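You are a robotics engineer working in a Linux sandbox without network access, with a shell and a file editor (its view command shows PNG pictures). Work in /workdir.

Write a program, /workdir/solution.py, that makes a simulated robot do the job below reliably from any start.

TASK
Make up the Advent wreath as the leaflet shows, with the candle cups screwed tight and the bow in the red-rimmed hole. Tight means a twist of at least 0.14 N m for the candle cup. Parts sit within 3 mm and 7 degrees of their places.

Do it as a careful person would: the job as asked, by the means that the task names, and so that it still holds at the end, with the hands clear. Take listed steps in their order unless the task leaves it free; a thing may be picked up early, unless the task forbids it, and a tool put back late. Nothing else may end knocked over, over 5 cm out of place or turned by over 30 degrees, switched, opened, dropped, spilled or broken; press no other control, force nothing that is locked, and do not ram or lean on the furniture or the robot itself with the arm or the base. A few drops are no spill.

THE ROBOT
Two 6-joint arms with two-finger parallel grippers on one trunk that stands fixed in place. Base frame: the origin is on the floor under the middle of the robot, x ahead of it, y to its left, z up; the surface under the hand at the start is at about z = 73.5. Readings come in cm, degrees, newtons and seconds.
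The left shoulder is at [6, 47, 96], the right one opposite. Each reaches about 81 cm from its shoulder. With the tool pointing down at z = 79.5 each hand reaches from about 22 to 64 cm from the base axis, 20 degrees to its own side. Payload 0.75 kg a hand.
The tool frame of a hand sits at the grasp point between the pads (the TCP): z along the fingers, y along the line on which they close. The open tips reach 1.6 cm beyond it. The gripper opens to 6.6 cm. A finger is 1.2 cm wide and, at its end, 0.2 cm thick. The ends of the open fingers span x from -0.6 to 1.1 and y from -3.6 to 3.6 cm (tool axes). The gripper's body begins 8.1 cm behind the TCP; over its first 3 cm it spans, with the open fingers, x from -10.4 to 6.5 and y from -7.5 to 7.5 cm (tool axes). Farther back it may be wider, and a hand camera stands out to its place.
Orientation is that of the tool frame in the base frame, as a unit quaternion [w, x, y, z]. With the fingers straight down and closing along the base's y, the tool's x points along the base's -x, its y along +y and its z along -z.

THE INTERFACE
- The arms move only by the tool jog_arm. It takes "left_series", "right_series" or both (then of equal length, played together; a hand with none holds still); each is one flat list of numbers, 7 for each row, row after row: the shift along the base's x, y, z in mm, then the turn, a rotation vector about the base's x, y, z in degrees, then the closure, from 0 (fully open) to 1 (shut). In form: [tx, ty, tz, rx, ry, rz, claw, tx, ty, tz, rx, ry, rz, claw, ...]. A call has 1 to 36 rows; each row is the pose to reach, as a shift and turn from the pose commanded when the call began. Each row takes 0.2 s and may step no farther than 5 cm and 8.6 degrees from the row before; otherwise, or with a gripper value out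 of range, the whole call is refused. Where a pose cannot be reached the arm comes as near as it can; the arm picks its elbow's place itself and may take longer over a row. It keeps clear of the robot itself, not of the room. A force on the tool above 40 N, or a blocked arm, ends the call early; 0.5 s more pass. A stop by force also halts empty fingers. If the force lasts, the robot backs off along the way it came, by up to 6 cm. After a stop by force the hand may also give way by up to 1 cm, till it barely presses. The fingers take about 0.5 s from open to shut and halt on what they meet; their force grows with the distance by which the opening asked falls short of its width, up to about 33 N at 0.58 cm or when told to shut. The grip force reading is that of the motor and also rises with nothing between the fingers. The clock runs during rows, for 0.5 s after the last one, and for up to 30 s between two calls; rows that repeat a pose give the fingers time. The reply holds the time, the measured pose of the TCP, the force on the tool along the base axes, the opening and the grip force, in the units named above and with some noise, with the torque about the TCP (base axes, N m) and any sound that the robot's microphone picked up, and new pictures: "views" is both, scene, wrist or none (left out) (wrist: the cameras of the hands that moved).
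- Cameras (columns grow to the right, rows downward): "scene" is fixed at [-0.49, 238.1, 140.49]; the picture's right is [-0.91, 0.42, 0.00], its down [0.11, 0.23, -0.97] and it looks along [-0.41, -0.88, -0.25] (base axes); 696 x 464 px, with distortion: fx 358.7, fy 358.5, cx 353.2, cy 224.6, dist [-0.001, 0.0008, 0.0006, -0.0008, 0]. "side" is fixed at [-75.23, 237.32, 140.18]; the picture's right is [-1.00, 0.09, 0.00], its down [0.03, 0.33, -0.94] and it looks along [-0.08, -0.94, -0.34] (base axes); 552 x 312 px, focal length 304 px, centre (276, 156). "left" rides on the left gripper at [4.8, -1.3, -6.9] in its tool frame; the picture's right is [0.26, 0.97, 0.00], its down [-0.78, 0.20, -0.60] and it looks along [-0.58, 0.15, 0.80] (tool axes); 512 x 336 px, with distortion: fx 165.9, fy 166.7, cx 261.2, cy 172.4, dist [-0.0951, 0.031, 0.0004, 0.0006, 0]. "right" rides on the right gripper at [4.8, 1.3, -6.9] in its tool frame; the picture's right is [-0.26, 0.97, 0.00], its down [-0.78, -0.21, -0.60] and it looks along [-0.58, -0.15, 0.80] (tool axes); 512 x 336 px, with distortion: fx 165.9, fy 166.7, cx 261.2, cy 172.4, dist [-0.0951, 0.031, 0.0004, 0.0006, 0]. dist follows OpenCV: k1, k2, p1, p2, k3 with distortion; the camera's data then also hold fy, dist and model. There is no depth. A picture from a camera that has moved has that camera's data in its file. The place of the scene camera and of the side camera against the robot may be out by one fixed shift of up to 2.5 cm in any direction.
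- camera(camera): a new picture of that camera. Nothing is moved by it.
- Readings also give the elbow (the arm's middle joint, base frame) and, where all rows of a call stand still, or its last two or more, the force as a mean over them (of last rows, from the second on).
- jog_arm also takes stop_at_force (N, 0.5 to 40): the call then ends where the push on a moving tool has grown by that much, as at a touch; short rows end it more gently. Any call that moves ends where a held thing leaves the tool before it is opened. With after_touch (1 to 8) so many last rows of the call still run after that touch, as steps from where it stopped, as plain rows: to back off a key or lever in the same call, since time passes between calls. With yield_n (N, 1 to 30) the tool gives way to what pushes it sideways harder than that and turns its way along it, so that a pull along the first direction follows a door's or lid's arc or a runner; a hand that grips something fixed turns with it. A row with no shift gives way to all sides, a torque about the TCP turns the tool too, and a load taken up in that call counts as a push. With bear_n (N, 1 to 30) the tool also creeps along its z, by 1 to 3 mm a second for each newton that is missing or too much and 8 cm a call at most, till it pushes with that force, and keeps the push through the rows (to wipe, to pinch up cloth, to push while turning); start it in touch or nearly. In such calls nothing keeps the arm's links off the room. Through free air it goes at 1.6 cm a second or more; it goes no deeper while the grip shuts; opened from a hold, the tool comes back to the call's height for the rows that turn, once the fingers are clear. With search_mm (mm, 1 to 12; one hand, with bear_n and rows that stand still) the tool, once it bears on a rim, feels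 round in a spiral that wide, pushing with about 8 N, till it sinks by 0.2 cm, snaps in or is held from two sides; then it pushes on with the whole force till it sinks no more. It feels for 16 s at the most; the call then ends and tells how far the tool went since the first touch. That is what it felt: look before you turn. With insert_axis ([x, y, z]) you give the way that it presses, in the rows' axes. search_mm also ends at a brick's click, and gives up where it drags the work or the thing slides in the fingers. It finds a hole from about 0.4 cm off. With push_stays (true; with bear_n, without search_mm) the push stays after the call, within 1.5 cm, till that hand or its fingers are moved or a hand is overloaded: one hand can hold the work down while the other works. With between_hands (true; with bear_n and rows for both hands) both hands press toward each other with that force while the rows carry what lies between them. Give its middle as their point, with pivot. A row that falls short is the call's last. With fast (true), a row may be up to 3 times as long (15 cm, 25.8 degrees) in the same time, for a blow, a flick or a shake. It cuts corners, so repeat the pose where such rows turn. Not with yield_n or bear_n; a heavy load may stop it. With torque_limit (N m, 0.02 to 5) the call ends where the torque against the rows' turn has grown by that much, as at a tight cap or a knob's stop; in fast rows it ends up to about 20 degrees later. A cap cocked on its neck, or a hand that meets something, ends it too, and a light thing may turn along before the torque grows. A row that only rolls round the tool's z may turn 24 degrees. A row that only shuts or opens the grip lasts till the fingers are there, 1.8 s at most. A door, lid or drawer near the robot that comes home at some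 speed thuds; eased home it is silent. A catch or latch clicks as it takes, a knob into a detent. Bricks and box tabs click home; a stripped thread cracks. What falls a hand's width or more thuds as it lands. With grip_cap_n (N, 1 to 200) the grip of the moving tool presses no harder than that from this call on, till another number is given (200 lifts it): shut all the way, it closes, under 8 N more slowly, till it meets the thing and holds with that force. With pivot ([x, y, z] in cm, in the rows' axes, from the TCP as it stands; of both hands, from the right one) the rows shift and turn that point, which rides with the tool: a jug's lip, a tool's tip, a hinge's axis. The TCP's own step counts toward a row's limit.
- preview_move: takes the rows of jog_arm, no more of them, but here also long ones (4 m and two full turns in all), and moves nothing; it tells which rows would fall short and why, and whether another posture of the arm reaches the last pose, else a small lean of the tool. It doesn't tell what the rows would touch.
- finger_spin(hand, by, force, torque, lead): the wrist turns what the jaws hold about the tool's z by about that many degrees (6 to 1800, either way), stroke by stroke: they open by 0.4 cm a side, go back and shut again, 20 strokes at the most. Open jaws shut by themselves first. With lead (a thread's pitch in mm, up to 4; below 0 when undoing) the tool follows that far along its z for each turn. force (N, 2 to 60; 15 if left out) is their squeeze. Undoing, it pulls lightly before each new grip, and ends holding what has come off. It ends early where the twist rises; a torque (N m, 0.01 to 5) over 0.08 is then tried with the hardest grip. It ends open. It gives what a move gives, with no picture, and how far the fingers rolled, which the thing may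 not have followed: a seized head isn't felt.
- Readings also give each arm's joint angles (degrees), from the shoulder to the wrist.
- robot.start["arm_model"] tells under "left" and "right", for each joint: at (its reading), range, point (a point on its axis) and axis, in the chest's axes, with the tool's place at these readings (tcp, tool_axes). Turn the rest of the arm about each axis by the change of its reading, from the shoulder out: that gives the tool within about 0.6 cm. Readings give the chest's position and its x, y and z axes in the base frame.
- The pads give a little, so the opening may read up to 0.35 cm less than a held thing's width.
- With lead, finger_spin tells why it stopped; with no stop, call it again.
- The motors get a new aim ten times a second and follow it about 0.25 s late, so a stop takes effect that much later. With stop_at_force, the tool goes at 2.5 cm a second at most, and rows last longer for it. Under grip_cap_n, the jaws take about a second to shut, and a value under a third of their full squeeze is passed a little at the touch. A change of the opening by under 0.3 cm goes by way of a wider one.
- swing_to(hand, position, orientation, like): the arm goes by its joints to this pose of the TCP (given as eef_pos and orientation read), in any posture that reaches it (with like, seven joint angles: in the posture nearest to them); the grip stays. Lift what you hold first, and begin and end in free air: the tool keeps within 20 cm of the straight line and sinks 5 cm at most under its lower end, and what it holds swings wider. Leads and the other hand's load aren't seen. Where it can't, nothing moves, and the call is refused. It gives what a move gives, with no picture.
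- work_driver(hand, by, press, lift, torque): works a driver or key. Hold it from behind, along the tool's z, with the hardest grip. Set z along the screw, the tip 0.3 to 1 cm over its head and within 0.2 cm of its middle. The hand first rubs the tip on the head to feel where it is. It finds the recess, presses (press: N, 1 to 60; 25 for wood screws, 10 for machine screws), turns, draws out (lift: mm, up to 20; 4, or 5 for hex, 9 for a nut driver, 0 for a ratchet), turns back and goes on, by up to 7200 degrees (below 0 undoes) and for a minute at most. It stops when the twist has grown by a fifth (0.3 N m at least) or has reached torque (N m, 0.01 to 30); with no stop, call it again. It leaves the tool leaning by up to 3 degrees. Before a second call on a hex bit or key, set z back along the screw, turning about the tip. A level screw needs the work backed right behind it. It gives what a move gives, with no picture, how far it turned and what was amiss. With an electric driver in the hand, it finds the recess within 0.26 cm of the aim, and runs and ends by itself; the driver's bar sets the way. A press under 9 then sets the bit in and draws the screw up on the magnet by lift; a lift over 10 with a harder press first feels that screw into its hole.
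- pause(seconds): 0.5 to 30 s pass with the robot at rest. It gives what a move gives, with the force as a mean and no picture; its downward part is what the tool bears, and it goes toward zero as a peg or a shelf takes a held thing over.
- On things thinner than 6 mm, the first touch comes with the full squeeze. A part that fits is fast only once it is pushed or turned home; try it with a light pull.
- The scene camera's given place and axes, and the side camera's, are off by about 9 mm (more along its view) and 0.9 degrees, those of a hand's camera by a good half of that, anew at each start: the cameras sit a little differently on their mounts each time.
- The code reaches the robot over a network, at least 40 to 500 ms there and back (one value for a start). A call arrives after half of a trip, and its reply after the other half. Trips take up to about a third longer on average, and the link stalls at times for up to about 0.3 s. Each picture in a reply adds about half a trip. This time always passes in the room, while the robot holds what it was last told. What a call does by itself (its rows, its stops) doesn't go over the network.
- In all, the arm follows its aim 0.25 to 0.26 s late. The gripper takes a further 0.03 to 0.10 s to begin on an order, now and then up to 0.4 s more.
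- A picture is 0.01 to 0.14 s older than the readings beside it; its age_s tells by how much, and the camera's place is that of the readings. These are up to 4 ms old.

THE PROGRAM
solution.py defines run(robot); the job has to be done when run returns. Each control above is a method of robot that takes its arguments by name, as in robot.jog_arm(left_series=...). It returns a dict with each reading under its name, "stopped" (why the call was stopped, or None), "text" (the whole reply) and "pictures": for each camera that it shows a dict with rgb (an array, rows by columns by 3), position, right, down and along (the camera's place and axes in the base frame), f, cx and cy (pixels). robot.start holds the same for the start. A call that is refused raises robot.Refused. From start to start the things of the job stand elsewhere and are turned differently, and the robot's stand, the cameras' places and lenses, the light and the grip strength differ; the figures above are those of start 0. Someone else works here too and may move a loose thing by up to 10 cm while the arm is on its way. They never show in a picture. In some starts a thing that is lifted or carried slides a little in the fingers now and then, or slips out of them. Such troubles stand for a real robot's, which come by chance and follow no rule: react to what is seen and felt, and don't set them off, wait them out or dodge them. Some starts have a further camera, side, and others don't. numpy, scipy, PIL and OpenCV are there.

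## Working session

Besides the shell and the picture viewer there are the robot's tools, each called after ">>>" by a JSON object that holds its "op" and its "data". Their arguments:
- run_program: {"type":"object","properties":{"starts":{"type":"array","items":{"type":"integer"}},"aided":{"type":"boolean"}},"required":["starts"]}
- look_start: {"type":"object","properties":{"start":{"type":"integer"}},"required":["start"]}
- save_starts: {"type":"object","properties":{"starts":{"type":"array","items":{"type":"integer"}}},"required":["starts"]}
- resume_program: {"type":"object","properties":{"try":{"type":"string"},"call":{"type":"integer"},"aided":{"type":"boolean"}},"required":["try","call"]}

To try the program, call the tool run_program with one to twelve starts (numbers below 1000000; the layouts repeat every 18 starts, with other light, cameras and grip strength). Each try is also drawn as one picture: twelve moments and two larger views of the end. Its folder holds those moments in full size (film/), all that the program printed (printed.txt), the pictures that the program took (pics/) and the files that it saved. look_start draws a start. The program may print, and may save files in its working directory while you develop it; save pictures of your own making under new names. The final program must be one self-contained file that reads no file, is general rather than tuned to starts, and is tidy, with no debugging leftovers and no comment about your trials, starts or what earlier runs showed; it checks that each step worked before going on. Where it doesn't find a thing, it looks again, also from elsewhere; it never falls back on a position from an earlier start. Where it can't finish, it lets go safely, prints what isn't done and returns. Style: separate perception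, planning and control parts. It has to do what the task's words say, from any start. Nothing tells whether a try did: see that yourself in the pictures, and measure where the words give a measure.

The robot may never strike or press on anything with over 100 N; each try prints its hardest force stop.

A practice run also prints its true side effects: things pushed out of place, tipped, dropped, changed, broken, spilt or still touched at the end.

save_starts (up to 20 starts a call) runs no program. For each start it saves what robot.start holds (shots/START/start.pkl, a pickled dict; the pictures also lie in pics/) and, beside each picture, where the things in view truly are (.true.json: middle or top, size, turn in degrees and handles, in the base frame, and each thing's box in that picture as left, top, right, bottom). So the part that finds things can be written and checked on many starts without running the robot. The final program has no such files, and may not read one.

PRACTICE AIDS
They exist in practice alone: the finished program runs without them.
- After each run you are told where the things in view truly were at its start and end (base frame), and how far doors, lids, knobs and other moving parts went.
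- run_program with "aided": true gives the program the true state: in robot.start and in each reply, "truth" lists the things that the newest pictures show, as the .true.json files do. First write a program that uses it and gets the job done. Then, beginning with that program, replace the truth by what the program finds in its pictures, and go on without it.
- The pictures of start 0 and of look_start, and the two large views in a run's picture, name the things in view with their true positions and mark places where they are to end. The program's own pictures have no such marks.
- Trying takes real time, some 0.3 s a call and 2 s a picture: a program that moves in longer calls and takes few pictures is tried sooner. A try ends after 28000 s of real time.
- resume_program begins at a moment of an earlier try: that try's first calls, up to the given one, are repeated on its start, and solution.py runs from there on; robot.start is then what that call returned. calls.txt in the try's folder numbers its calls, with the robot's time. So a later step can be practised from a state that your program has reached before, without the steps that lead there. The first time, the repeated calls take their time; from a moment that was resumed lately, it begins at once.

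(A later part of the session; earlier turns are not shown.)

```bash
cd /workdir; cat src/40_perception.py
```

```text
# ======================================================================
# Perception: the parts, by matching their outlines in several views
# ======================================================================

RANDOM = np.random.default_rng(0)


def ramp(x, none, full):
    return np.clip((x - none) / (full - none), 0, 1)


def chroma(rgb):
    """Redness, and green against magenta, which shadows leave unchanged."""
    r, g, b = np.moveaxis(np.log(rgb + 4), -1, 0)
    return r - g, 2 * g - r - b


def grain(rgb):
    """Texture in every direction at once, which straight edges lack."""
    grey = np.log(rgb.mean(axis=2) + 8)
    dx, dy = cv2.Sobel(grey, cv2.CV_32F, 1, 0) / 8, cv2.Sobel(grey, cv2.CV_32F, 0, 1) / 8
    xx, xy, yy = (cv2.GaussianBlur(product, (0, 0), 1.5) for product in (dx * dx, dx * dy, dy * dy))
    return np.sqrt(np.maximum((xx + yy) / 2 - np.hypot((xx - yy) / 2, xy), 0))


def material_maps(rgb, white):
    """How much each pixel looks like each material, with the board's chroma as the white balance."""
    rgb = rgb.astype(np.float32)
    smooth = cv2.GaussianBlur(rgb, (0, 0), 0.6)
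    redness, tint = (channel - np.float32(level) for channel, level in zip(chroma(smooth), white))
    blueness = -redness - tint
    warm = ramp(redness, -0.17, -0.09)
    red = ramp(redness, 0.35, 0.6) * ramp(tint, -0.3, -0.5) * ramp(blueness - redness, -0.25, -0.45)
    green = ramp(redness, -0.2, -0.32) * ramp(tint, 0.05, 0.2)
    gold = ramp(tint, 0.17, 0.33) * ramp(redness, -0.3, -0.2)
    glare = ramp(smooth[..., 1], 240, 250) * ramp(cv2.GaussianBlur(gold, (0, 0), 4), 0.1, 0.25)
    wax = ramp(tint, -0.3, -0.45) * ramp(blueness - redness, -0.55, -0.35)
    violet = ramp(cv2.GaussianBlur(wax * (blueness - redness), (0, 0), 2) / (cv2.GaussianBlur(wax, (0, 0), 2) + 1e-3),
                  0.15, 0.3)
    brown = ramp(tint, -0.55, -0.4) * ramp(tint, -0.04, -0.1) * (1 - red)
    scaly = np.clip(2.3 * ramp(grain(rgb), 0, 0.11) + 2.8 * np.minimum(redness, 0.2) - 5.9 * tint - 1.17, 0, 1)
    sheen = ramp(tint, -0.15, -0.3) * ramp(cv2.GaussianBlur(wax, (0, 0), 3), 0.1, 0.25)
    maps = {"red": red, "gold": np.maximum(gold, glare), "wax": np.maximum(wax, sheen),
            "purple": wax * violet, "pink": wax * (1 - violet),
            "cone": scaly * ramp(redness, -0.1, -0.03) * ramp(redness, 0.57, 0.47) * ramp(tint, -0.42, -0.2),
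            "wood": warm * ramp(tint, -0.02, 0.07) * ramp(tint, 0.5, 0.35),
            "rack": brown * ramp(blueness, 0.3, 0.2) * ramp(redness, -0.08, -0.02),
            "grey": ramp(blueness, 0.1, 0.17) * ramp(redness, -0.03, -0.09) * (1 - green),
            "green": green, "bare": 1 - green}
    return np.array([maps[material] for material in MATERIALS], np.float32)


def sample(image, pixels):
    """An image's values at any array of pixels; zero outside it."""
    flat = np.clip(pixels, -9, 30000).astype(np.float32).reshape(-1, 2)
    padded = np.resize(flat, (len(flat) // 1000 + 1, min(len(flat), 1000), 2))
    values = cv2.remap(image, padded, None, cv2.INTER_LINEAR).reshape(-1, *image.shape[2:])
    return values[:len(flat)].reshape(pixels.shape[:-1] + image.shape[2:])


def board_chroma(views, centre):
    """The colour of the board inside the wreath, as a camera shows it."""
    points = centre + np.vstack([radius * heading(np.arange(0, 360, 30)) for radius in (1.5, 3.5, 5.5)])
    colours = np.vstack([sample(view.rgb, view.project(points)) for view in views]).astype(np.float32)
    return np.median(chroma(colours[(colours[:, 0] > 100) & (colours[:, 0] < 250)]), axis=1)


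def covered(view, hulls):
    """The same view with the convex hulls of some sets of points struck from what it can see."""
    mask = np.ones((view.height, view.width), np.uint8)
    for points in hulls:
        points = points[(points - view.place) @ view.axes[:, 2] > 0.5]
        if len(points) > 2:
            pixels = np.clip(view.project(points), -3000, 3000).astype(np.int32)
            cv2.fillConvexPoly(mask, cv2.convexHull(pixels), 0)
    view = copy.copy(view)
    view.clear = view.clear * cv2.erode(mask, np.ones((3, 3), np.uint8), borderValue=0)
    return view


def finger_hulls(place, axes, gap, signs=(1, -1)):
    return [place + finger_corners(gap, sign) @ axes.T for sign in signs]


def prepared(view, white):
    """The view with its material maps, and a mask of what its own fingers leave clear."""
    view.maps = np.uint8(255 * material_maps(view.rgb, white))
    view.clear = np.ones((view.height, view.width), np.uint8)
    return covered(view, finger_hulls(*view.tool, view.gap))


def outline_in(view, shape, centres, axes):
    """Outline pixels of many poses of a shape, their outward step per cm, their pieces and their lengths."""
    sight = view.place - centres
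    facing = unit(sight - np.sum(sight * axes, axis=1)[:, None] * axes + 1e-5)
    frames = np.stack([facing, np.cross(axes, facing), axes], axis=1).astype(np.float32)
    sections = []
    for station in shape.stations:
        slant = np.minimum(angle_between(sight - station * axes, axes), 179.9)
        sections.append(shape.outlines[(slant / 180 * Shape.SLANTS).astype(int)])
        sections[-1][..., 7] *= sections[-1][..., 2] * station >= 0
    rows = np.concatenate(sections, axis=1)
    points = centres[:, None].astype(np.float32) + rows[..., :3] @ frames
    pixels = view.project(points)
    outward = 10 * (view.project(points + 0.1 * rows[..., 3:6] @ frames) - pixels)
    return pixels, outward, rows[..., 6].astype(int), rows[..., 7], rows[..., 2] + shape.middle


def evidence(view, shape, centres, axes, reach, stem=1.5):
    """For each outline point: how well the picture supports it (about -1 to 1), and its weight.
    The end that goes into a hole counts stem times as much."""
    pixels, outward, pieces, lengths, heights = outline_in(view, shape, centres, axes)
    thin = np.array([profile[:, 1].max() < 0.6 for profile in shape.profiles])[pieces]
    pixel = unit(outward)
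    step = np.where(thin[..., None], min(reach, 0.15), reach) * outward + 0.5 * pixel
    sheet = view.maps.reshape(-1, view.width)
    layer = np.stack([np.zeros_like(pieces), view.height * np.array(shape.materials)[pieces]], axis=-1)
    inner, outer = (sample(sheet, pixels + layer + sign * step) / np.float32(255) for sign in (-1, 1))
    across = sample(view.rgb, pixels + 0.9 * pixel).astype(np.float32), sample(view.rgb, pixels - 0.9 * pixel)
    contrast = norm(across[0] - across[1]) / (norm(across[0] + across[1]) + 40)
    edge = contrast / (contrast + 0.06)
    support = 0.6 * (inner - outer) + 0.5 * (inner - 0.8) + 1.2 * (edge - 0.45)
    seen = sample(view.clear, pixels - step) * sample(view.clear, pixels + step)
    return support, lengths * seen * np.where(heights < shape.shank, stem, 1)


def match(shape, views, centres, axes, reach, stem=1.5):
    """Total support of many poses of a shape, in cm of outline."""
    axes = np.broadcast_to(axes, centres.shape)
    return sum(np.sum(np.multiply(*evidence(view, shape, centres, axes, reach, stem)), axis=1) for view in views)


def quality(part, views, stem=1.5):
    """Mean support along the outline that the views show; less if they show little of it."""
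    found = [evidence(view, part.shape, part.centre[None], part.axis[None], 0.2, stem) for view in views]
    whole = part.shape.outlines[..., 7].sum(axis=1).mean()
    return sum(np.sum(support * weights) for support, weights in found) / (
        sum(np.sum(weights) for _, weights in found) + 0.2 * whole)


def breed(score, guesses, shake, rounds=14, brood=160):
    """Improve guesses by mixing the best; score(guesses, reach) looks ever closer. Returns the best and its score."""
    for left in np.linspace(1, 0, rounds):
        scores = score(guesses, 0.06 + 0.24 * left)
        best = guesses[np.argsort(-scores)[:int(10 + 22 * left)]]
        a, b, c = best[RANDOM.integers(len(best), size=(3, brood))]
        noise = RANDOM.normal(size=a.shape) * (0.012 + 0.13 * left ** 2) * shake
        guesses = np.vstack([best, a + RANDOM.uniform(0, 0.8, (brood, 1)) * (b - c) + noise])
    return best[norm(best - best[0]) < 0.3].mean(axis=0), scores.max()


def fit(kind, views, centres, axes, prior, upright=False, stem=1.5):
    """The pose of a part that the views and a prior support most, starting from guesses. Returns it and its score."""
    shape = SHAPES[kind]
    lever = max(shape.middle - 1, 2.0)

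    def score(poses, reach):
        places, pointers = poses[:, :3], unit(poses[:, 3:])
        slack = (norm(poses[:, 3:]) - lever) ** 2
        return match(shape, views, places, pointers, reach, stem) + prior(places, pointers) - slack

    guesses = np.hstack([centres, lever * np.broadcast_to(UP if upright else axes, centres.shape)])
    best, total = breed(score, guesses, np.repeat([1, 0 if upright else 1.5], 3))
    part = Part(kind, best[:3], best[3:])
    part.quality = quality(part, views, min(stem, 1.5))
    return part, total


def scatter(spread, count=500):
    return RANDOM.normal(size=(count, 3)) * spread


def among(view, kind, near, rivals):
    """A view of a part near a point, less the rivals that hide it or that it can't be told from."""
    material = SHAPES[kind].materials[-1]
    return covered(view, [hull for rival in rivals for hull in rival.hull(0.1) if norm(rival.centre - near) < 20 and (
        rival.shape.materials[-1] == material or norm(rival.centre - view.place) < norm(near - view.place))])


def fit_resting(kind, views, near, world, rivals):
    """A part near a given point and among some rivals, which lies anyhow or stands upright, maybe in a hole."""
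    shape = SHAPES[kind]
    views = [among(view, kind, near, rivals) for view in views]
    rivals = [rival for rival in rivals if norm(rival.centre - near) < 10]
    steep = (0.95, 0.99) if kind in PICKS else (0.7, 0.87)
    highest = world.RIM + 1.2 if world.on_wreath(near) else 0
    plain = world.plain_board(near)

    def prior(centres, axes):
        lowest, upright = centres[:, 2] - shape.depth(axes) - world.board, axes[:, 2] > 0.999
        floating = np.where(upright, 5 * len(views) * np.clip(lowest - highest - 0.6, 0, 0.8),
                            1.5 * np.clip(lowest - highest - 0.7, 0, 2))
        unstable = ramp(axes[:, 2], *steep) + (kind == "cup") * ramp(np.abs(axes[:, 2] - 0.15), 0.35, 0.25)
        toppling = 2 * len(views) * unstable * ~upright
        crowding = sum(np.maximum(0.8 * shape.width - rival.distance(centres), 0) for rival in rivals)
        ungrounded = 12 * np.maximum(-1.3 - lowest, 0) + 3 * plain * ~upright * ramp(np.abs(lowest), 0.2, 0.7)
        inverted = (axes[:, 2] < -0.7) * (40 if kind in CANDLES else 3)
        unrooted = (kind in CANDLES and not highest) * upright * ((lowest - 0.25) / 0.25) ** 2
        return (-ungrounded - floating - toppling - inverted - unrooted - 8 * crowding
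                - 3 * np.maximum(norm(centres - near) - 0.6 * shape.middle, 0))

    starts = np.repeat([near, np.r_[near[:2], world.board + shape.middle]], 250, axis=0)
    best, most = fit(kind, views, starts + scatter(0.7), UP, prior, upright=True, stem=0)
    most += (1.5 if kind == "cup" else 0.3 * shape.middle) * len(views)
    centre, spread = near, 0.7
    for _ in range(3):
        part, support = fit(kind, views, centre + scatter(spread, 700), unit(scatter(1, 700)), prior)
        if support > most:
            best, most = part, support
        centre, spread = best.centre, 0.08 if kind in BAUBLES else 0.3
    return best


def fit_seated(seat, views, rivals):
    """An upright part at about its seat."""
    views = [among(view, seat.kind, seat.centre, rivals) for view in views]
    return fit(seat.kind, views, seat.centre + scatter(0.4), UP,
               lambda centres, axes: -2 * norm(centres - seat.centre) ** 2, upright=True, stem=0)[0]


def fit_held(expected, views, tool, spread):
    """A part in the fingers, within about a spread (cm) of where it is expected. The flat pads set a cup or a candle
    straight between them, and a cup seldom shifts along its axis or leans."""
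    place, axes = tool
    own = frame(expected.axis, axes[:, 1])

    def prior(centres, pointers):
        grasp = centres + np.sum((place - centres) * pointers, axis=1)[:, None] * pointers
        aside, shift = (grasp - place) @ axes[:, 1], centres - expected.centre
        straight = (aside / 0.14) ** 2 + (pointers @ axes[:, 1] / 0.03) ** 2
        if expected.kind == "cup":
            return -(straight + (shift @ own[:, 0] / spread) ** 2
                     + np.log1p((shift @ own[:, 2] / 0.12) ** 2) / 2 + np.log1p((pointers @ own[:, 0] / 0.03) ** 2) / 2)
        return -((straight if expected.kind in CANDLES else (aside / 0.5) ** 2) + (norm(shift) / (2 * spread)) ** 2
                 + (norm(pointers - expected.axis) * 1.5 / spread) ** 2)

    guesses = expected.centre + scatter(spread / 2, 800), unit(expected.axis + scatter(spread / 3, 800))
    return fit(expected.kind, views, *guesses, prior, stem=3.0)[0]


def offset_of(part, view, within):
    """The shift across the line of sight that lays a known part on its picture, and how well it then fits."""
    across, stem = np.array(basis(unit(part.centre - view.place))), 1.5 * (part.tilt > 1)

    def score(shifts, reach):
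        support = match(part.shape, [view], part.centre + shifts @ across, part.axis, reach, stem)
        return support - (norm(shifts) / within) ** 2

    steps = np.arange(-within, within + 0.01, 0.1)
    shift = breed(score, np.array(list(itertools.product(steps, steps))), 0.5, rounds=8, brood=80)[0] @ across
    return shift, quality(part.moved(shift, np.eye(3)), [view], stem)


def consensus(views, points, materials):
    """How much the views agree that points are of each material, and how many views' worth see them."""
    total, weight = 0, 0
    for view in views:
        pixels, offset = view.project(points), view.place - points
        share = sample(view.clear, pixels) * ramp(norm(offset), 50, 28) * ramp(offset[..., 2] / norm(offset), 0.3, 0.7)
        total = total + share * [sample(view.maps[MATERIALS.index(name)], pixels) / 255 for name in materials]
        weight = weight + share
    return total / (weight + 0.1), weight


def best_views(views, point, count=4):
    """The nearest views that show all round a point, from different sides."""
    ring = point + np.vstack([2.2 * heading(np.arange(0, 360, 45)), [UP, -UP]])
    costs = np.array([norm(view.place - point) + 60 * (1 - sample(view.clear, view.project(ring)).mean())
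                      for view in views])
    sights = unit([view.place - point for view in views])
    chosen = []
    while len(chosen) < count and costs.min() < (50 if len(chosen) < 2 else 42):
        chosen.append(costs.argmin())
        costs += 10 * ramp(angle_between(sights, sights[chosen[-1]]), 25, 5)
        costs[chosen[-1]] = np.inf
    return [views[index] for index in chosen]


LOOKS = {"red": ("red", "bow"), "gold": ("gold", "cup"), "cone": ("cone",), "purple": ("purple",), "pink": ("pink",)}


def without(views, parts, margin=0.25):
    return [covered(view, [hull for part in parts for hull in part.hull(margin)]) for view in views]


def sightings_of(views, world, kinds, area):
    """Kinds and points at which the views agree on a part's material, within an area (low and high corner)."""
    looks = {material: [kind for kind in alike if kind in kinds] for material, alike in LOOKS.items()}
    levels = world.board + np.array([0.7, 1.9, 3.3, 4.7, 7.0, 10.0])
    grid = np.stack(np.meshgrid(*(np.arange(low, high, 0.5) for low, high in np.transpose(area)), levels,
                                indexing="ij"), axis=-1)
    votes, weight = consensus(views, grid, list(looks))
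    open_air = (world.fixed_distance(grid.reshape(-1, 3)).reshape(weight.shape) > 0.3) * ramp(weight, 0.5, 1.2)
    for (material, alike), vote in zip(looks.items(), votes):
        vote = ndimage.gaussian_filter(vote * open_air, (1.3, 1.3, 0))
        vote[..., -2] = 1.2 * vote[..., -3:].mean(axis=-1) * (material in CANDLES)
        vote[..., -1] = 0
        peaks = (vote == ndimage.maximum_filter(vote, (5, 5, 11))) & (vote > 0.25)
        points = grid[peaks][np.argsort(-vote[peaks])][:5 + 2 * sum(kinds[kind] for kind in alike)]
        yield from itertools.product(alike, points)


def detect(views, world, wanted, area):
    """Loose parts within an area that the world doesn't know yet; wanted counts how many of each kind there may be."""

    def fitted(kind, point, rivals):
        near = best_views(views, point, 6 if kind in CANDLES else 5)
        part = fit_resting(kind, near, point, world, rivals) if len(near) > 1 else Part(kind, point, UP, 0)
        if kind in CANDLES and part.quality > 0:
            part.quality *= kind == CANDLES[consensus(near, part.spheres()[0], CANDLES)[0].sum(axis=1).argmax()]
        return part

    parts = []
    for least in (0.5, 0.4, 0.33):
        known = world.parts() + parts
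        lacking = wanted - collections.Counter(part.kind for part in parts)
        if not lacking:
            break
        found = [fitted(kind, point, known) for kind, point in sightings_of(without(views, known), world, lacking, area)
                 if all(part.distance(point) > 0.3 for part in known)]
        for part in sorted(found, key=lambda part: -part.quality):
            apart = all(max(rival.distance(part.centre), part.distance(rival.centre)) > 0.5 for rival in known + parts)
            if part.quality > least and apart and sum(rival.kind == part.kind for rival in parts) < wanted[part.kind]:
                parts.append(part)
    for index, part in enumerate(parts):
        parts[index] = fitted(part.kind, part.centre, world.parts() + parts[:index] + parts[index + 1:])
    return [part for part in parts if part.quality > 0.3]


def recheck(views, world, parts):
    """Bring some loose parts up to date where the views show them well, and drop those that are gone."""
    for part in parts:
        near = best_views(views, part.centre, 5)
        if len(near) > 1:
            found = fit_resting(part.kind, near, part.centre, world, world.parts(part))
            trace("    recheck", part.kind, found.centre - part.centre, round(part.quality, 2), round(found.quality, 2))  # dev
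            if found.quality > max(0.45, 0.8 * part.quality):
                world.loose[world.loose.index(part)] = found
            elif found.quality < 0.2:
                world.loose.remove(part)


def showing(view, points, places=None, axes=None):
    """How well a view shows some points or, with tool poses, how well like views from there would."""
    if places is None:
        places, axes = view.tool[0][None], view.tool[1][None]
    turns = axes @ view.tool[1].T
    moved = view.tool[0] + (points - places[:, None]) @ turns
    sights = (view.place - moved) @ np.swapaxes(turns, 1, 2)
    clear = sample(cv2.erode(view.clear, np.ones((19, 19), np.uint8), borderValue=0), view.project(moved))
    return clear * ramp(norm(sights), 42, 28) * ramp(unit(sights)[..., 2], 0.5, 0.7), unit(sights)


def novelty(sights, earlier):
    """How much views along some sights add to earlier ones, given as what they showed and their sights."""
    fresh = 1.0
    for shown, theirs in earlier:
        fresh = fresh * (1 - 0.8 * shown * ramp(np.sum(sights * theirs, axis=-1), 0.87, 0.985))
    return fresh


def hints(views, world, points):
    """How much some points' surroundings look as if a part lay there that the world doesn't know."""
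    level = world.level(1.6)[::2, ::2]
    (*colours, cone), _ = consensus(without(views, world.parts(), 0.5), level, ["red", "gold", "purple", "pink", "cone"])
    vote = np.maximum(sum(colours), 0.8 * cone) * (world.fixed_distance(level.reshape(-1, 3)) > -3).reshape(cone.shape)
    vote = ndimage.maximum_filter(ndimage.gaussian_filter(np.float32(vote), 1.5), 9)
    return ramp(sample(vote, (points[:, 1::-1] - world.area[0, ::-1]) / (2 * world.CELL)), 0.2, 0.4)


def fit_wreath(views, world, slide, twist):
    """The shift and turn of the wreath, within given bounds, that lay its marks and parts on the views."""
    groups = collections.defaultdict(list)
    for index in range(len(SITES)):
        groups[world.topmost(index).kind].append(world.topmost(index).centre - world.centre)

    def score(guesses, reach):
        total = -np.sum((guesses / [slide, slide, RING * twist * RAD]) ** 2, axis=1)
        for kind, offsets in groups.items():
            centres = world.centre + apply(about_z(guesses[:, 2, None] / RING / RAD), offsets) + guesses[:, None] * [1, 1, 0]
            support = match(SHAPES[kind], views, centres.reshape(-1, 3), UP, reach, 0) / SHAPES[kind].width
            total += support.reshape(len(guesses), -1).sum(axis=1)
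        return total

    guesses = RANDOM.uniform(-1, 1, (700, 3)) * [slide, slide, RING * twist * RAD]
    x, y, arc = breed(score, guesses, 1.0, rounds=8, brood=60)[0]
    return np.array([x, y, 0]), arc / RING / RAD


def ring_centre(views, world):
    """Where the green ring lies, however far it was moved."""
    (green,), weight = consensus(views, world.level(2.0), ["green"])
    radius = np.hypot(*np.mgrid[-70:71, -70:71]) * world.CELL
    band = np.float32(np.abs(radius - RING) < 2.7) - 0.7 * np.float32(np.abs(np.abs(radius - RING) - 4.2) < 1)
    fit = cv2.filter2D(np.float32(green), -1, band, borderType=cv2.BORDER_CONSTANT)
    return np.r_[world.cells[np.unravel_index(fit.argmax(), fit.shape)], world.centre[2]]
```

```bash
cd /workdir; cat src/50_planning.py
```

```text
# ======================================================================
# Planning: grips, viewpoints and routes
# ======================================================================

OPEN = 6.6
# For each kind: heights to grip at, leans of the hand that show the camera its foot (the best first), the grip's
# force, the tilt at which it rests on the board, and how far it goes into its place.
Handling = collections.namedtuple("Handling", "heights leans squeeze rest depth")
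PICK_LEANS = (45, 52, 38, 60, 67)
CANDLE_LEANS = (45, 35, 25, 55, 65)
HANDLING = {
    "cup": Handling((2.05, 2.25, 2.45), (0, 10, -10, 18, -18, 26, -26), 40, 0, 0.75),
    "bow": Handling((3.1,), PICK_LEANS, 40, 48, 2.2),
    "cone": Handling((3.55,), PICK_LEANS, 40, 93, 2.2),
    "gold": Handling((4.22,), PICK_LEANS, 20, 71, 2.2),
    "red": Handling((4.22,), PICK_LEANS, 20, 71, 2.2),
    "purple": Handling((5.5, 7, 8.5, 10), CANDLE_LEANS, 20, 0, 2.2),
    "pink": Handling((5.5, 7, 8.5, 10), CANDLE_LEANS, 20, 0, 2.2),
}
CAMERA = np.array([4.8, 0.0, -6.9])
CUP_PAD = np.array([0.12, 0.0, 1.0])
SWING_GAP = 4.8
STAND_OFF = 4.5
Move = collections.namedtuple("Move", "cost side part grip pose goal")


def width_of(kind):
    shape = SHAPES[kind]
    return 2 * float(shape.radius(HANDLING[kind].heights[0] - shape.middle))


def opening(kind):
    return min(round(width_of(kind) + 1.1, 1), OPEN)


def way_out(axes):
    """The direction in which open fingers leave what lies between them."""
    return unit(UP - axes[..., 1] * axes[..., 2, 1, None] - axes[..., 2])


def lookout(kind, axes):
    """Where a part's foot waits, counted from its mouth, so that its own hand's camera sees that."""
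    return 1.4 * UP - 2.0 * unit(axes[..., 0] * [1, 1, 0]) * (kind == "cup")


@functools.cache
def grips_for(kind, seating):
    """Ways to hold a part, as its pose in the tool frame, and a cost for each."""
    shape, handling = SHAPES[kind], HANDLING[kind]
    points, radii = hand_spheres(round(width_of(kind) + 0.7, 1))
    grips, costs = [], []
    leans = handling.leans if seating else range(-120, 121, 15)
    pads = [CUP_PAD] if kind == "cup" else [(0.15, 0, back) for back in (0, 0.45, 0.9)]
    skews = (0,) if seating else (0, 25, -25, 45, -45) if kind in BAUBLES else (0, 15, -15) if kind in PICKS else (0,)
    for lean, aside, height, pad in itertools.product(leans, skews, handling.heights, pads):
        axis = about_y(lean) @ about(0, aside) @ -UP
        grip = Part(kind, pad + (shape.middle - height) * axis, axis)
        sight = grip.foot - 2 * axis - CAMERA
        if np.all(grip.distance(points) > radii - 0.1) and (not seating or sight[0] < 0.08 * sight[2]):
            grips.append(grip)
            costs.append(1.5 * (pad[2] - pads[0][2]) ** 2 + (height - handling.heights[0]) / (1 if kind == "cup" else 6)
                         + seating * abs(lean - leans[0]) / (10 if kind == "cup" else 40)
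                         + abs(aside) / (40 if kind in BAUBLES else 8))
    return grips, np.array(costs)


class Planner:
    """Chooses hand poses that the arms reach in a good posture and clear of everything."""

    SPINS = np.arange(0, 360, 15)

    def __init__(self, arms, world):
        self.arms, self.world = arms, world
        self.leeway = 0.15
        self.alone = False
        self.shunned = []

    def body(self, side, q, gap, held=None):
        """Spheres round an arm, its hand and what that holds, for many postures."""
        places, axes, joints, _ = self.arms.kinematics[side].chain(q)
        centres, radii = hand_spheres(round(gap, 1))
        if held is not None:
            centres, radii = (np.concatenate(pair) for pair in zip((centres, radii), held.spheres()))
        shares = np.linspace(0.2, 1, 5)[:, None]
        links = [joints[:, None, i] + shares * (joints[:, None, i + 1] - joints[:, None, i]) for i in (1, 2)]
        points = np.concatenate([places[:, None] + centres @ np.swapaxes(axes, 1, 2), *links], axis=1)
        return points, np.r_[radii, [5.0] * 5, [4.0] * 5]

    def arm_distance(self, side, points):
        """From an arm as it stands."""
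        (theirs,), radii = self.body(side, self.arms.joints(side)[None], self.arms.gap(side), self.arms.held[side])
        distance = np.full(len(points), 50.0)
        near = np.all((points > theirs.min(axis=0) - 12) & (points < theirs.max(axis=0) + 12), axis=1)
        if near.any():
            distance[near] = (cdist(points[near], theirs) - radii).min(axis=1)
        return distance

    def clearance(self, side, q, gap, held=None, without=(), give=0.0):
        points, radii = self.body(side, q, gap, held)
        flat = points.reshape(-1, 3)
        distance = self.world.distance(flat, without, give)
        if not self.alone:
            for sinking in (0, 4) if self.arms.held[other(side)] is not None else (0,):
                distance = np.minimum(distance, self.arm_distance(other(side), flat + sinking * UP) - 1.0)
        return (distance.reshape(len(q), -1) - radii).min(axis=1)

    def posture(self, side, q, margin=9.0):
        """A cost that keeps the arm from its limits and from a straight elbow or wrist."""
        cost = (1.5 * ramp(q[..., 2], 50, 24) + ramp(q[..., 2], 135, 160) + 1.5 * ramp(q[..., 4], 40, 18)
                + np.abs(q[..., 3]) / 120 + ramp(np.abs(q[..., 5]), 140, 175))
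        allowed = (q[..., 2] > 24) & (q[..., 2] < 160) & (q[..., 4] > 18)
        return np.where(allowed & self.arms.kinematics[side].allows(q, margin), cost, np.inf)

    def joints(self, side, places, axes):
        return self.arms.kinematics[side].solutions(places, axes)[0]

    def work_cost(self, side, places, axes, gap, without):
        """Cost of many poses for taking or leaving a part, with the ways in and out."""
        back = way_out(axes)
        stations = [self.joints(side, places + shift, axes) for shift in (0, 1.5 * back, STAND_OFF * back, 2.5 * UP, 5 * UP)]
        postures = np.array([self.posture(side, q) for q in stations])
        cost = np.where((axes[:, 2, 2] < -0.2) & np.isfinite(postures).all(axis=0), postures[0], np.inf)
        for place, turned in self.shunned:
            cost += 3 * ramp(norm(places - place), 7, 4) * ramp(np.sum(axes * turned, axis=(1, 2)), 2.3, 2.9)
        room = np.full(len(cost), 0.8)
        for q in stations:
            live = np.flatnonzero(np.isfinite(cost) & (room > -self.leeway))
            if len(live):
                room[live] = np.minimum(room[live], self.clearance(side, q[live], gap, None, without, 0.25))
        return np.where(room > -self.leeway, cost + 4 * (0.8 - room) ** 2, np.inf)

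    def best_poses(self, side, part, grips, without=(), watch=None, like=None):
        """For each grip, the cost, place and axes of the best hand pose round a part; the camera may have to see a
        point, and the axes to stay like given ones."""
        own = frame(np.array([grip.axis for grip in grips]), [0.0, 1.0, 0.0])
        spins = self.SPINS if like is None else self.SPINS / 2 - 90
        start = frame(part.axis, None if like is None else like[:, 1])
        axes = ((start @ about_z(spins)) @ np.swapaxes(own, 1, 2)[:, None]).reshape(-1, 3, 3)
        places = part.centre - apply(axes, np.repeat([grip.centre for grip in grips], len(spins), axis=0))
        cost = self.work_cost(side, places, axes, opening(part.kind), without)
        if like is not None:
            cost += np.tile(np.abs(spins) / 20 + 0.5 * (spins != 0), len(grips))
        elif watch is not None and part.kind == "cup":
            free = np.isfinite(cost).reshape(len(grips), -1)
            sweep = sum(np.cumprod([np.roll(free, way * step, axis=1) for step in (1, 2, 3)], axis=0).sum(axis=0)
                        for way in (1, -1))
            cost += 5 * ramp(sweep.ravel(), 6, 2)
        live = np.flatnonzero(np.isfinite(cost))
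        if watch is not None and len(live):
            raised = places[live] + (HANDLING[part.kind].depth + 0.5) * UP
            elbows = self.joints(side, places[live], axes[live])[:, 2]
            waiting = self.posture(side, self.joints(side, raised + lookout(part.kind, axes[live]), axes[live]), 6)
            cost[live] += (6 * ramp(self.sight_room(raised + axes[live] @ CAMERA, watch), 0.6, 0.0)
                           + 6 * ramp(elbows, 44, 30) + np.where(np.isfinite(waiting), 0, np.inf))
        best = np.argmin(cost.reshape(len(grips), -1), axis=1) + len(spins) * np.arange(len(grips))
        return cost[best], places[best], axes[best]

    def sight_room(self, cameras, target, arm=None, without=()):
        """How far the lines from cameras to a target stay from everything."""
        steps = np.linspace(2.2, norm(cameras - target), 12).T
        points = (target + steps[..., None] * unit(cameras - target)[:, None]).reshape(-1, 3)
        room = self.world.distance(points, without)
        if arm is not None:
            room = np.minimum(room, self.arm_distance(arm, points))
        return room.reshape(len(cameras), -1).min(axis=1)

    def seating(self, side, site, grips, like=None):
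        """Best poses in which a hand leaves a part at its site."""
        kind = grips[0].kind
        seat = self.world.seat(site, kind)
        mouth = seat.foot + HANDLING[kind].depth * UP
        return self.best_poses(side, seat.moved(0.6 * (kind in PICKS) * UP, np.eye(3)), grips, (), mouth, like)

    def sweep(self, side, cup, pivot, axes):
        """Between which turns about a cup's axis a hand best works, with its pads on a pivot."""
        spins = np.arange(-180, 181, 5)
        turned = about_z(spins) @ axes
        q = self.joints(side, pivot - turned @ CUP_PAD, turned)
        cost = np.minimum(self.posture(side, q), self.posture(side, q, 4) + 2)
        cost[:-1][np.abs(np.diff(q, axis=0)).max(axis=1) > 25] = np.inf
        live = np.flatnonzero(np.isfinite(cost))
        cost[live[self.clearance(side, q[live], SWING_GAP, None, (cup,)) < 0]] = np.inf
        cost[spins == 0] = min(cost[spins == 0], 2)
        runs, _ = ndimage.label(np.isfinite(cost))
        usable = np.flatnonzero(runs == runs[spins == 0])
        count = min(len(usable), 27)
        first = np.argmin(np.convolve(cost[usable] + np.abs(spins[usable]) / 200, np.ones(count), "valid"))
        return spins[usable[first]], spins[usable[first + count - 1]]

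    def carry(self, side, part, grips, costs, goal=None):
        """The best move that takes a part with one of some grips, each with its further cost."""
        usable = np.flatnonzero(np.isfinite(costs))
        if not len(usable):
            return Move(np.inf, side, part, None, None, goal)
        cost, places, axes = self.best_poses(side, part, [grips[index] for index in usable], (part,))
        best = np.argmin(cost + costs[usable])
        return Move(cost[best] + costs[usable[best]], side, part, grips[usable[best]], (places[best], axes[best]), goal)

    def rests(self, part):
        """Poses on the board, in or beside the wreath, in which a part may be put down for a new grip."""
        tilt = HANDLING[part.kind].rest
        spots = [(0, 0), (-3, 0), (0, 3.5), (0, -3.5), (3, 0), (-13, 15), (-13, -15), (-3, 21), (-3, -21)]
        for spot, azimuth in itertools.product(spots, range(0, 360, 45) if tilt else [0]):
            axis = heading(azimuth) * np.sin(tilt * RAD) + UP * np.cos(tilt * RAD)
            rest = Part(part.kind, [*(self.world.centre[:2] + spot), self.world.board + part.shape.depth(axis)], axis)
            points, radii = rest.spheres()
            points[:, 2] = self.world.board + 2.4
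            if np.all(self.world.distance(points, (part,)) > np.minimum(radii + 1.0, 2.3)):
                yield rest

    def next_move(self, site, parts):
        """The best move of one of some parts to a site or, if none gets there, to where it can be gripped anew."""
        grips, costs = grips_for(parts[0].kind, True)
        at_site = {side: costs + self.seating(side, site, grips)[0] for side in SIDES}

        def direct(part):
            return min((self.carry(side, part, grips, at_site[side]) for side in SIDES), key=lambda move: move.cost)

        best = min(map(direct, parts), key=lambda move: move.cost)
        if best.cost < (3.5 if parts[0].kind == "cup" else 8):
            return best
        any_grips, any_costs = grips_for(parts[0].kind, False)
        takes = [(side, part, *self.best_poses(side, part, any_grips, (part,))) for side in SIDES for part in parts]
        takes = sorted(takes, key=lambda take: np.min(take[2] + any_costs))[:3]
        onward = [(direct(rest).cost + norm(rest.centre - self.world.centre) / 15, rest) for rest in self.rests(parts[0])]
        for further, rest in sorted(onward, key=lambda pair: pair[0]):
            for side, part, cost, places, axes in takes:
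                usable = np.flatnonzero(further + 2.5 + cost + any_costs < best.cost)
                if len(usable):
                    total = further + 2.5 + (cost + any_costs)[usable] + self.best_poses(
                        side, rest, [any_grips[index] for index in usable], (part,))[0]
                    index = usable[np.argmin(total)]
                    if total.min() < best.cost:
                        best = Move(total.min(), side, part, any_grips[index], (places[index], axes[index]), rest)
        return best if np.isfinite(best.cost) else None

    def regrip(self, cup):
        """The best move that grips a cup where it stands on its stud."""
        grips, costs = grips_for("cup", True)
        moves = []
        for side in SIDES:
            cost, places, axes = self.best_poses(side, cup, grips, (cup,), cup.centre + 3 * UP)
            best = np.argmin(cost + costs)
            moves.append(Move((cost + costs)[best], side, cup, grips[best], (places[best], axes[best]), None))
        best = min(moves, key=lambda move: move.cost)
        return best if np.isfinite(best.cost) else None

    def somewhere(self, side):
        """The handiest rest for what a hand holds, even one in which it won't stay."""
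        held = self.arms.held[side].moved(*self.arms.pose(side))
        rests = list(self.rests(held))
        rests += [Part(held.kind, np.r_[rest.centre[:2], self.world.board + held.shape.depth(held.axis)], held.axis)
                  for rest in rests[::8]]
        costs = [self.best_poses(side, rest.moved(0.8 * UP, np.eye(3)), [self.arms.held[side]])[0][0]
                 + norm(rest.centre - self.world.centre) / 15 + abs(rest.tilt - HANDLING[held.kind].rest) / 10
                 for rest in rests]
        return rests[np.argmin(costs)] if rests else None

    def outlooks(self, side, targets, sights, distances):
        """Postures, at random, whose camera sees targets from given directions clear of the fingers, with costs."""
        count = len(sights)
        rays = unit(np.c_[-np.tan(RANDOM.uniform(6, 18, count) * RAD), RANDOM.uniform(-0.3, 0.3, count), np.ones(count)])
        axes = frame(-sights, scatter(1, count)) @ np.swapaxes(frame(rays), 1, 2)
        cameras = targets + sights * distances[:, None]
        q = self.joints(side, cameras - axes @ self.arms.calibration.mount(side)[0], axes)
        cost = self.posture(side, q) + np.abs(q - self.arms.joints(side)).max(axis=1) / 150
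        live = np.flatnonzero(np.isfinite(cost))
        if len(live):
            room = self.clearance(side, q[live], self.arms.coming_gap(side))
            cost[live] = np.where(room > 0.8, cost[live] + ramp(room, 2, 0.8), np.inf)
        return q, cameras, axes, np.nan_to_num(cost, nan=np.inf, posinf=np.inf)

    def vantage(self, side, target, distance, dislike, without=()):
        """The route to where a hand sees a target; dislike gives a cost to each direction from the target."""
        sights = unit(scatter(1, 20000))
        sights = sights[sights[:, 2] > 0.25]
        sights = sights[RANDOM.choice(np.argsort(dislike(sights))[:len(sights) // 2], 7000)]
        distances = distance * RANDOM.uniform(1, 1.7, len(sights))
        q, cameras, _, cost = self.outlooks(side, target, sights, distances)
        cost = 0.5 * cost + dislike(sights) + 4 * (distances / distance - 1)
        live = np.argsort(cost)[:600]
        cost = cost[live] + 8 * ramp(self.sight_room(cameras[live], target, other(side), without), 0.7, 0.0)
        for _ in range(6):
            best = q[live[np.argmin(cost)]]
            route = self.try_route(side, best) if np.isfinite(cost.min()) else None
            if route is not None:
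                return route
            cost[norm(q[live] - best) < 40] = np.inf
        return None

    def survey_pose(self, side, like, points, need, earlier):
        """The posture whose view, like a given one, adds most to earlier ones of what needs seeing; and how much."""
        count = 3000
        targets = points[RANDOM.choice(len(points), count, p=need / need.sum())] + scatter([6, 6, 0], count)
        sights = unit(UP + scatter([0.45, 0.45, 0], count))
        q, cameras, axes, cost = self.outlooks(side, targets, sights, RANDOM.uniform(20, 30, count))
        live = np.argsort(cost)[:900]
        shown, sights = showing(like, points, cameras[live] - axes[live] @ CAMERA, axes[live])
        gain = np.nan_to_num(np.minimum(shown * novelty(sights, earlier), need).sum(axis=1) / (1 + 0.1 * cost[live]))
        return q[live[gain.argmax()]], gain.max()

    def escape(self, side):
        """A short shift that takes a hand away from whatever it is near; what it holds goes straight up."""
        (place, axes), held = self.arms.pose(side), self.arms.held[side]
        ways = [way_out(axes), UP, -axes[:, 2], unit(self.arms.kinematics[side].shoulder - place + 30 * UP)]

        def room(way):
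            q = self.joints(side, place + np.outer([1.5, 3, STAND_OFF], way), axes)
            return -np.inf if np.isnan(q).any() else np.minimum(self.clearance(side, q, self.arms.gap(side), held), 0.5).sum()

        return STAND_OFF * (UP if held is not None and np.isfinite(room(UP)) else max(ways, key=room))

    def route(self, side, goal):
        """Postures between which an arm moves straight in its joints to reach a goal untouched; None if there are none."""
        routes = (self.try_route(side, goal, room) for room in (1.5, 1.5, 1.0, 0.7, 0.5))
        return next((route for route in routes if route is not None), None)

    def try_route(self, side, goal, room=1.5):
        """A route over some postures drawn at random, which leaves so much room except near its ends."""
        arm, gap, held = self.arms.kinematics[side], self.arms.coming_gap(side), self.arms.held[side]
        ends = np.array([self.arms.joints(side), goal])
        places, axes = arm.forward(ends)
        shifts = [length * way for way in (UP, -axes[..., 2], unit(arm.shoulder - places + 30 * UP)) for length in (4, 8, 14)]
        lifted = np.vstack([self.joints(side, places + shift, axes) for shift in shifts])
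        shares = RANDOM.uniform(0, 1, (60, 1))
        between = ends[0] + shares * (ends[1] - ends[0]) + RANDOM.normal(size=(60, 6)) * [12, 12, 15, 10, 15, 10] - [0, 12, 0, 0, 0, 0]
        nodes = np.vstack([lifted, between])
        nodes = np.vstack([ends, nodes[np.isfinite(self.posture(side, nodes))]])
        rooms = self.clearance(side, nodes, gap, held)

        def free(a, b):
            path = np.linspace(nodes[a], nodes[b], 3 + int(np.abs(nodes[a] - nodes[b]) @ [1, 1, 0.8, 0.3, 0.4, 0.2] / 1.2))
            from_ends = norm(arm.forward(path)[0][:, None] - places)
            return np.all(self.clearance(side, path, gap, held) > np.minimum(
                room, (rooms[:2] - 0.25 + 0.25 * from_ends).min(axis=1)))

        lengths = 15 + norm((nodes[:, None] - nodes) * [1, 1, 1, 0.4, 0.5, 0.3])
        cramped = 2 + np.flatnonzero(rooms[2:] < room - 0.5)
        lengths[cramped] = lengths[:, cramped] = 0
        checked = set()
        for _ in range(400):
            distance, towards = dijkstra(lengths, indices=1, return_predecessors=True)
            if not np.isfinite(distance[0]):
                break
            way = [0]
            while way[-1] != 1:
                way.append(towards[way[-1]])
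            for a, b in zip(way, way[1:]):
                if (a, b) not in checked and not free(a, b):
                    lengths[a, b] = lengths[b, a] = 0
                    break
                checked.add((a, b))
            else:
                return nodes[way[1:]]
        return None
```

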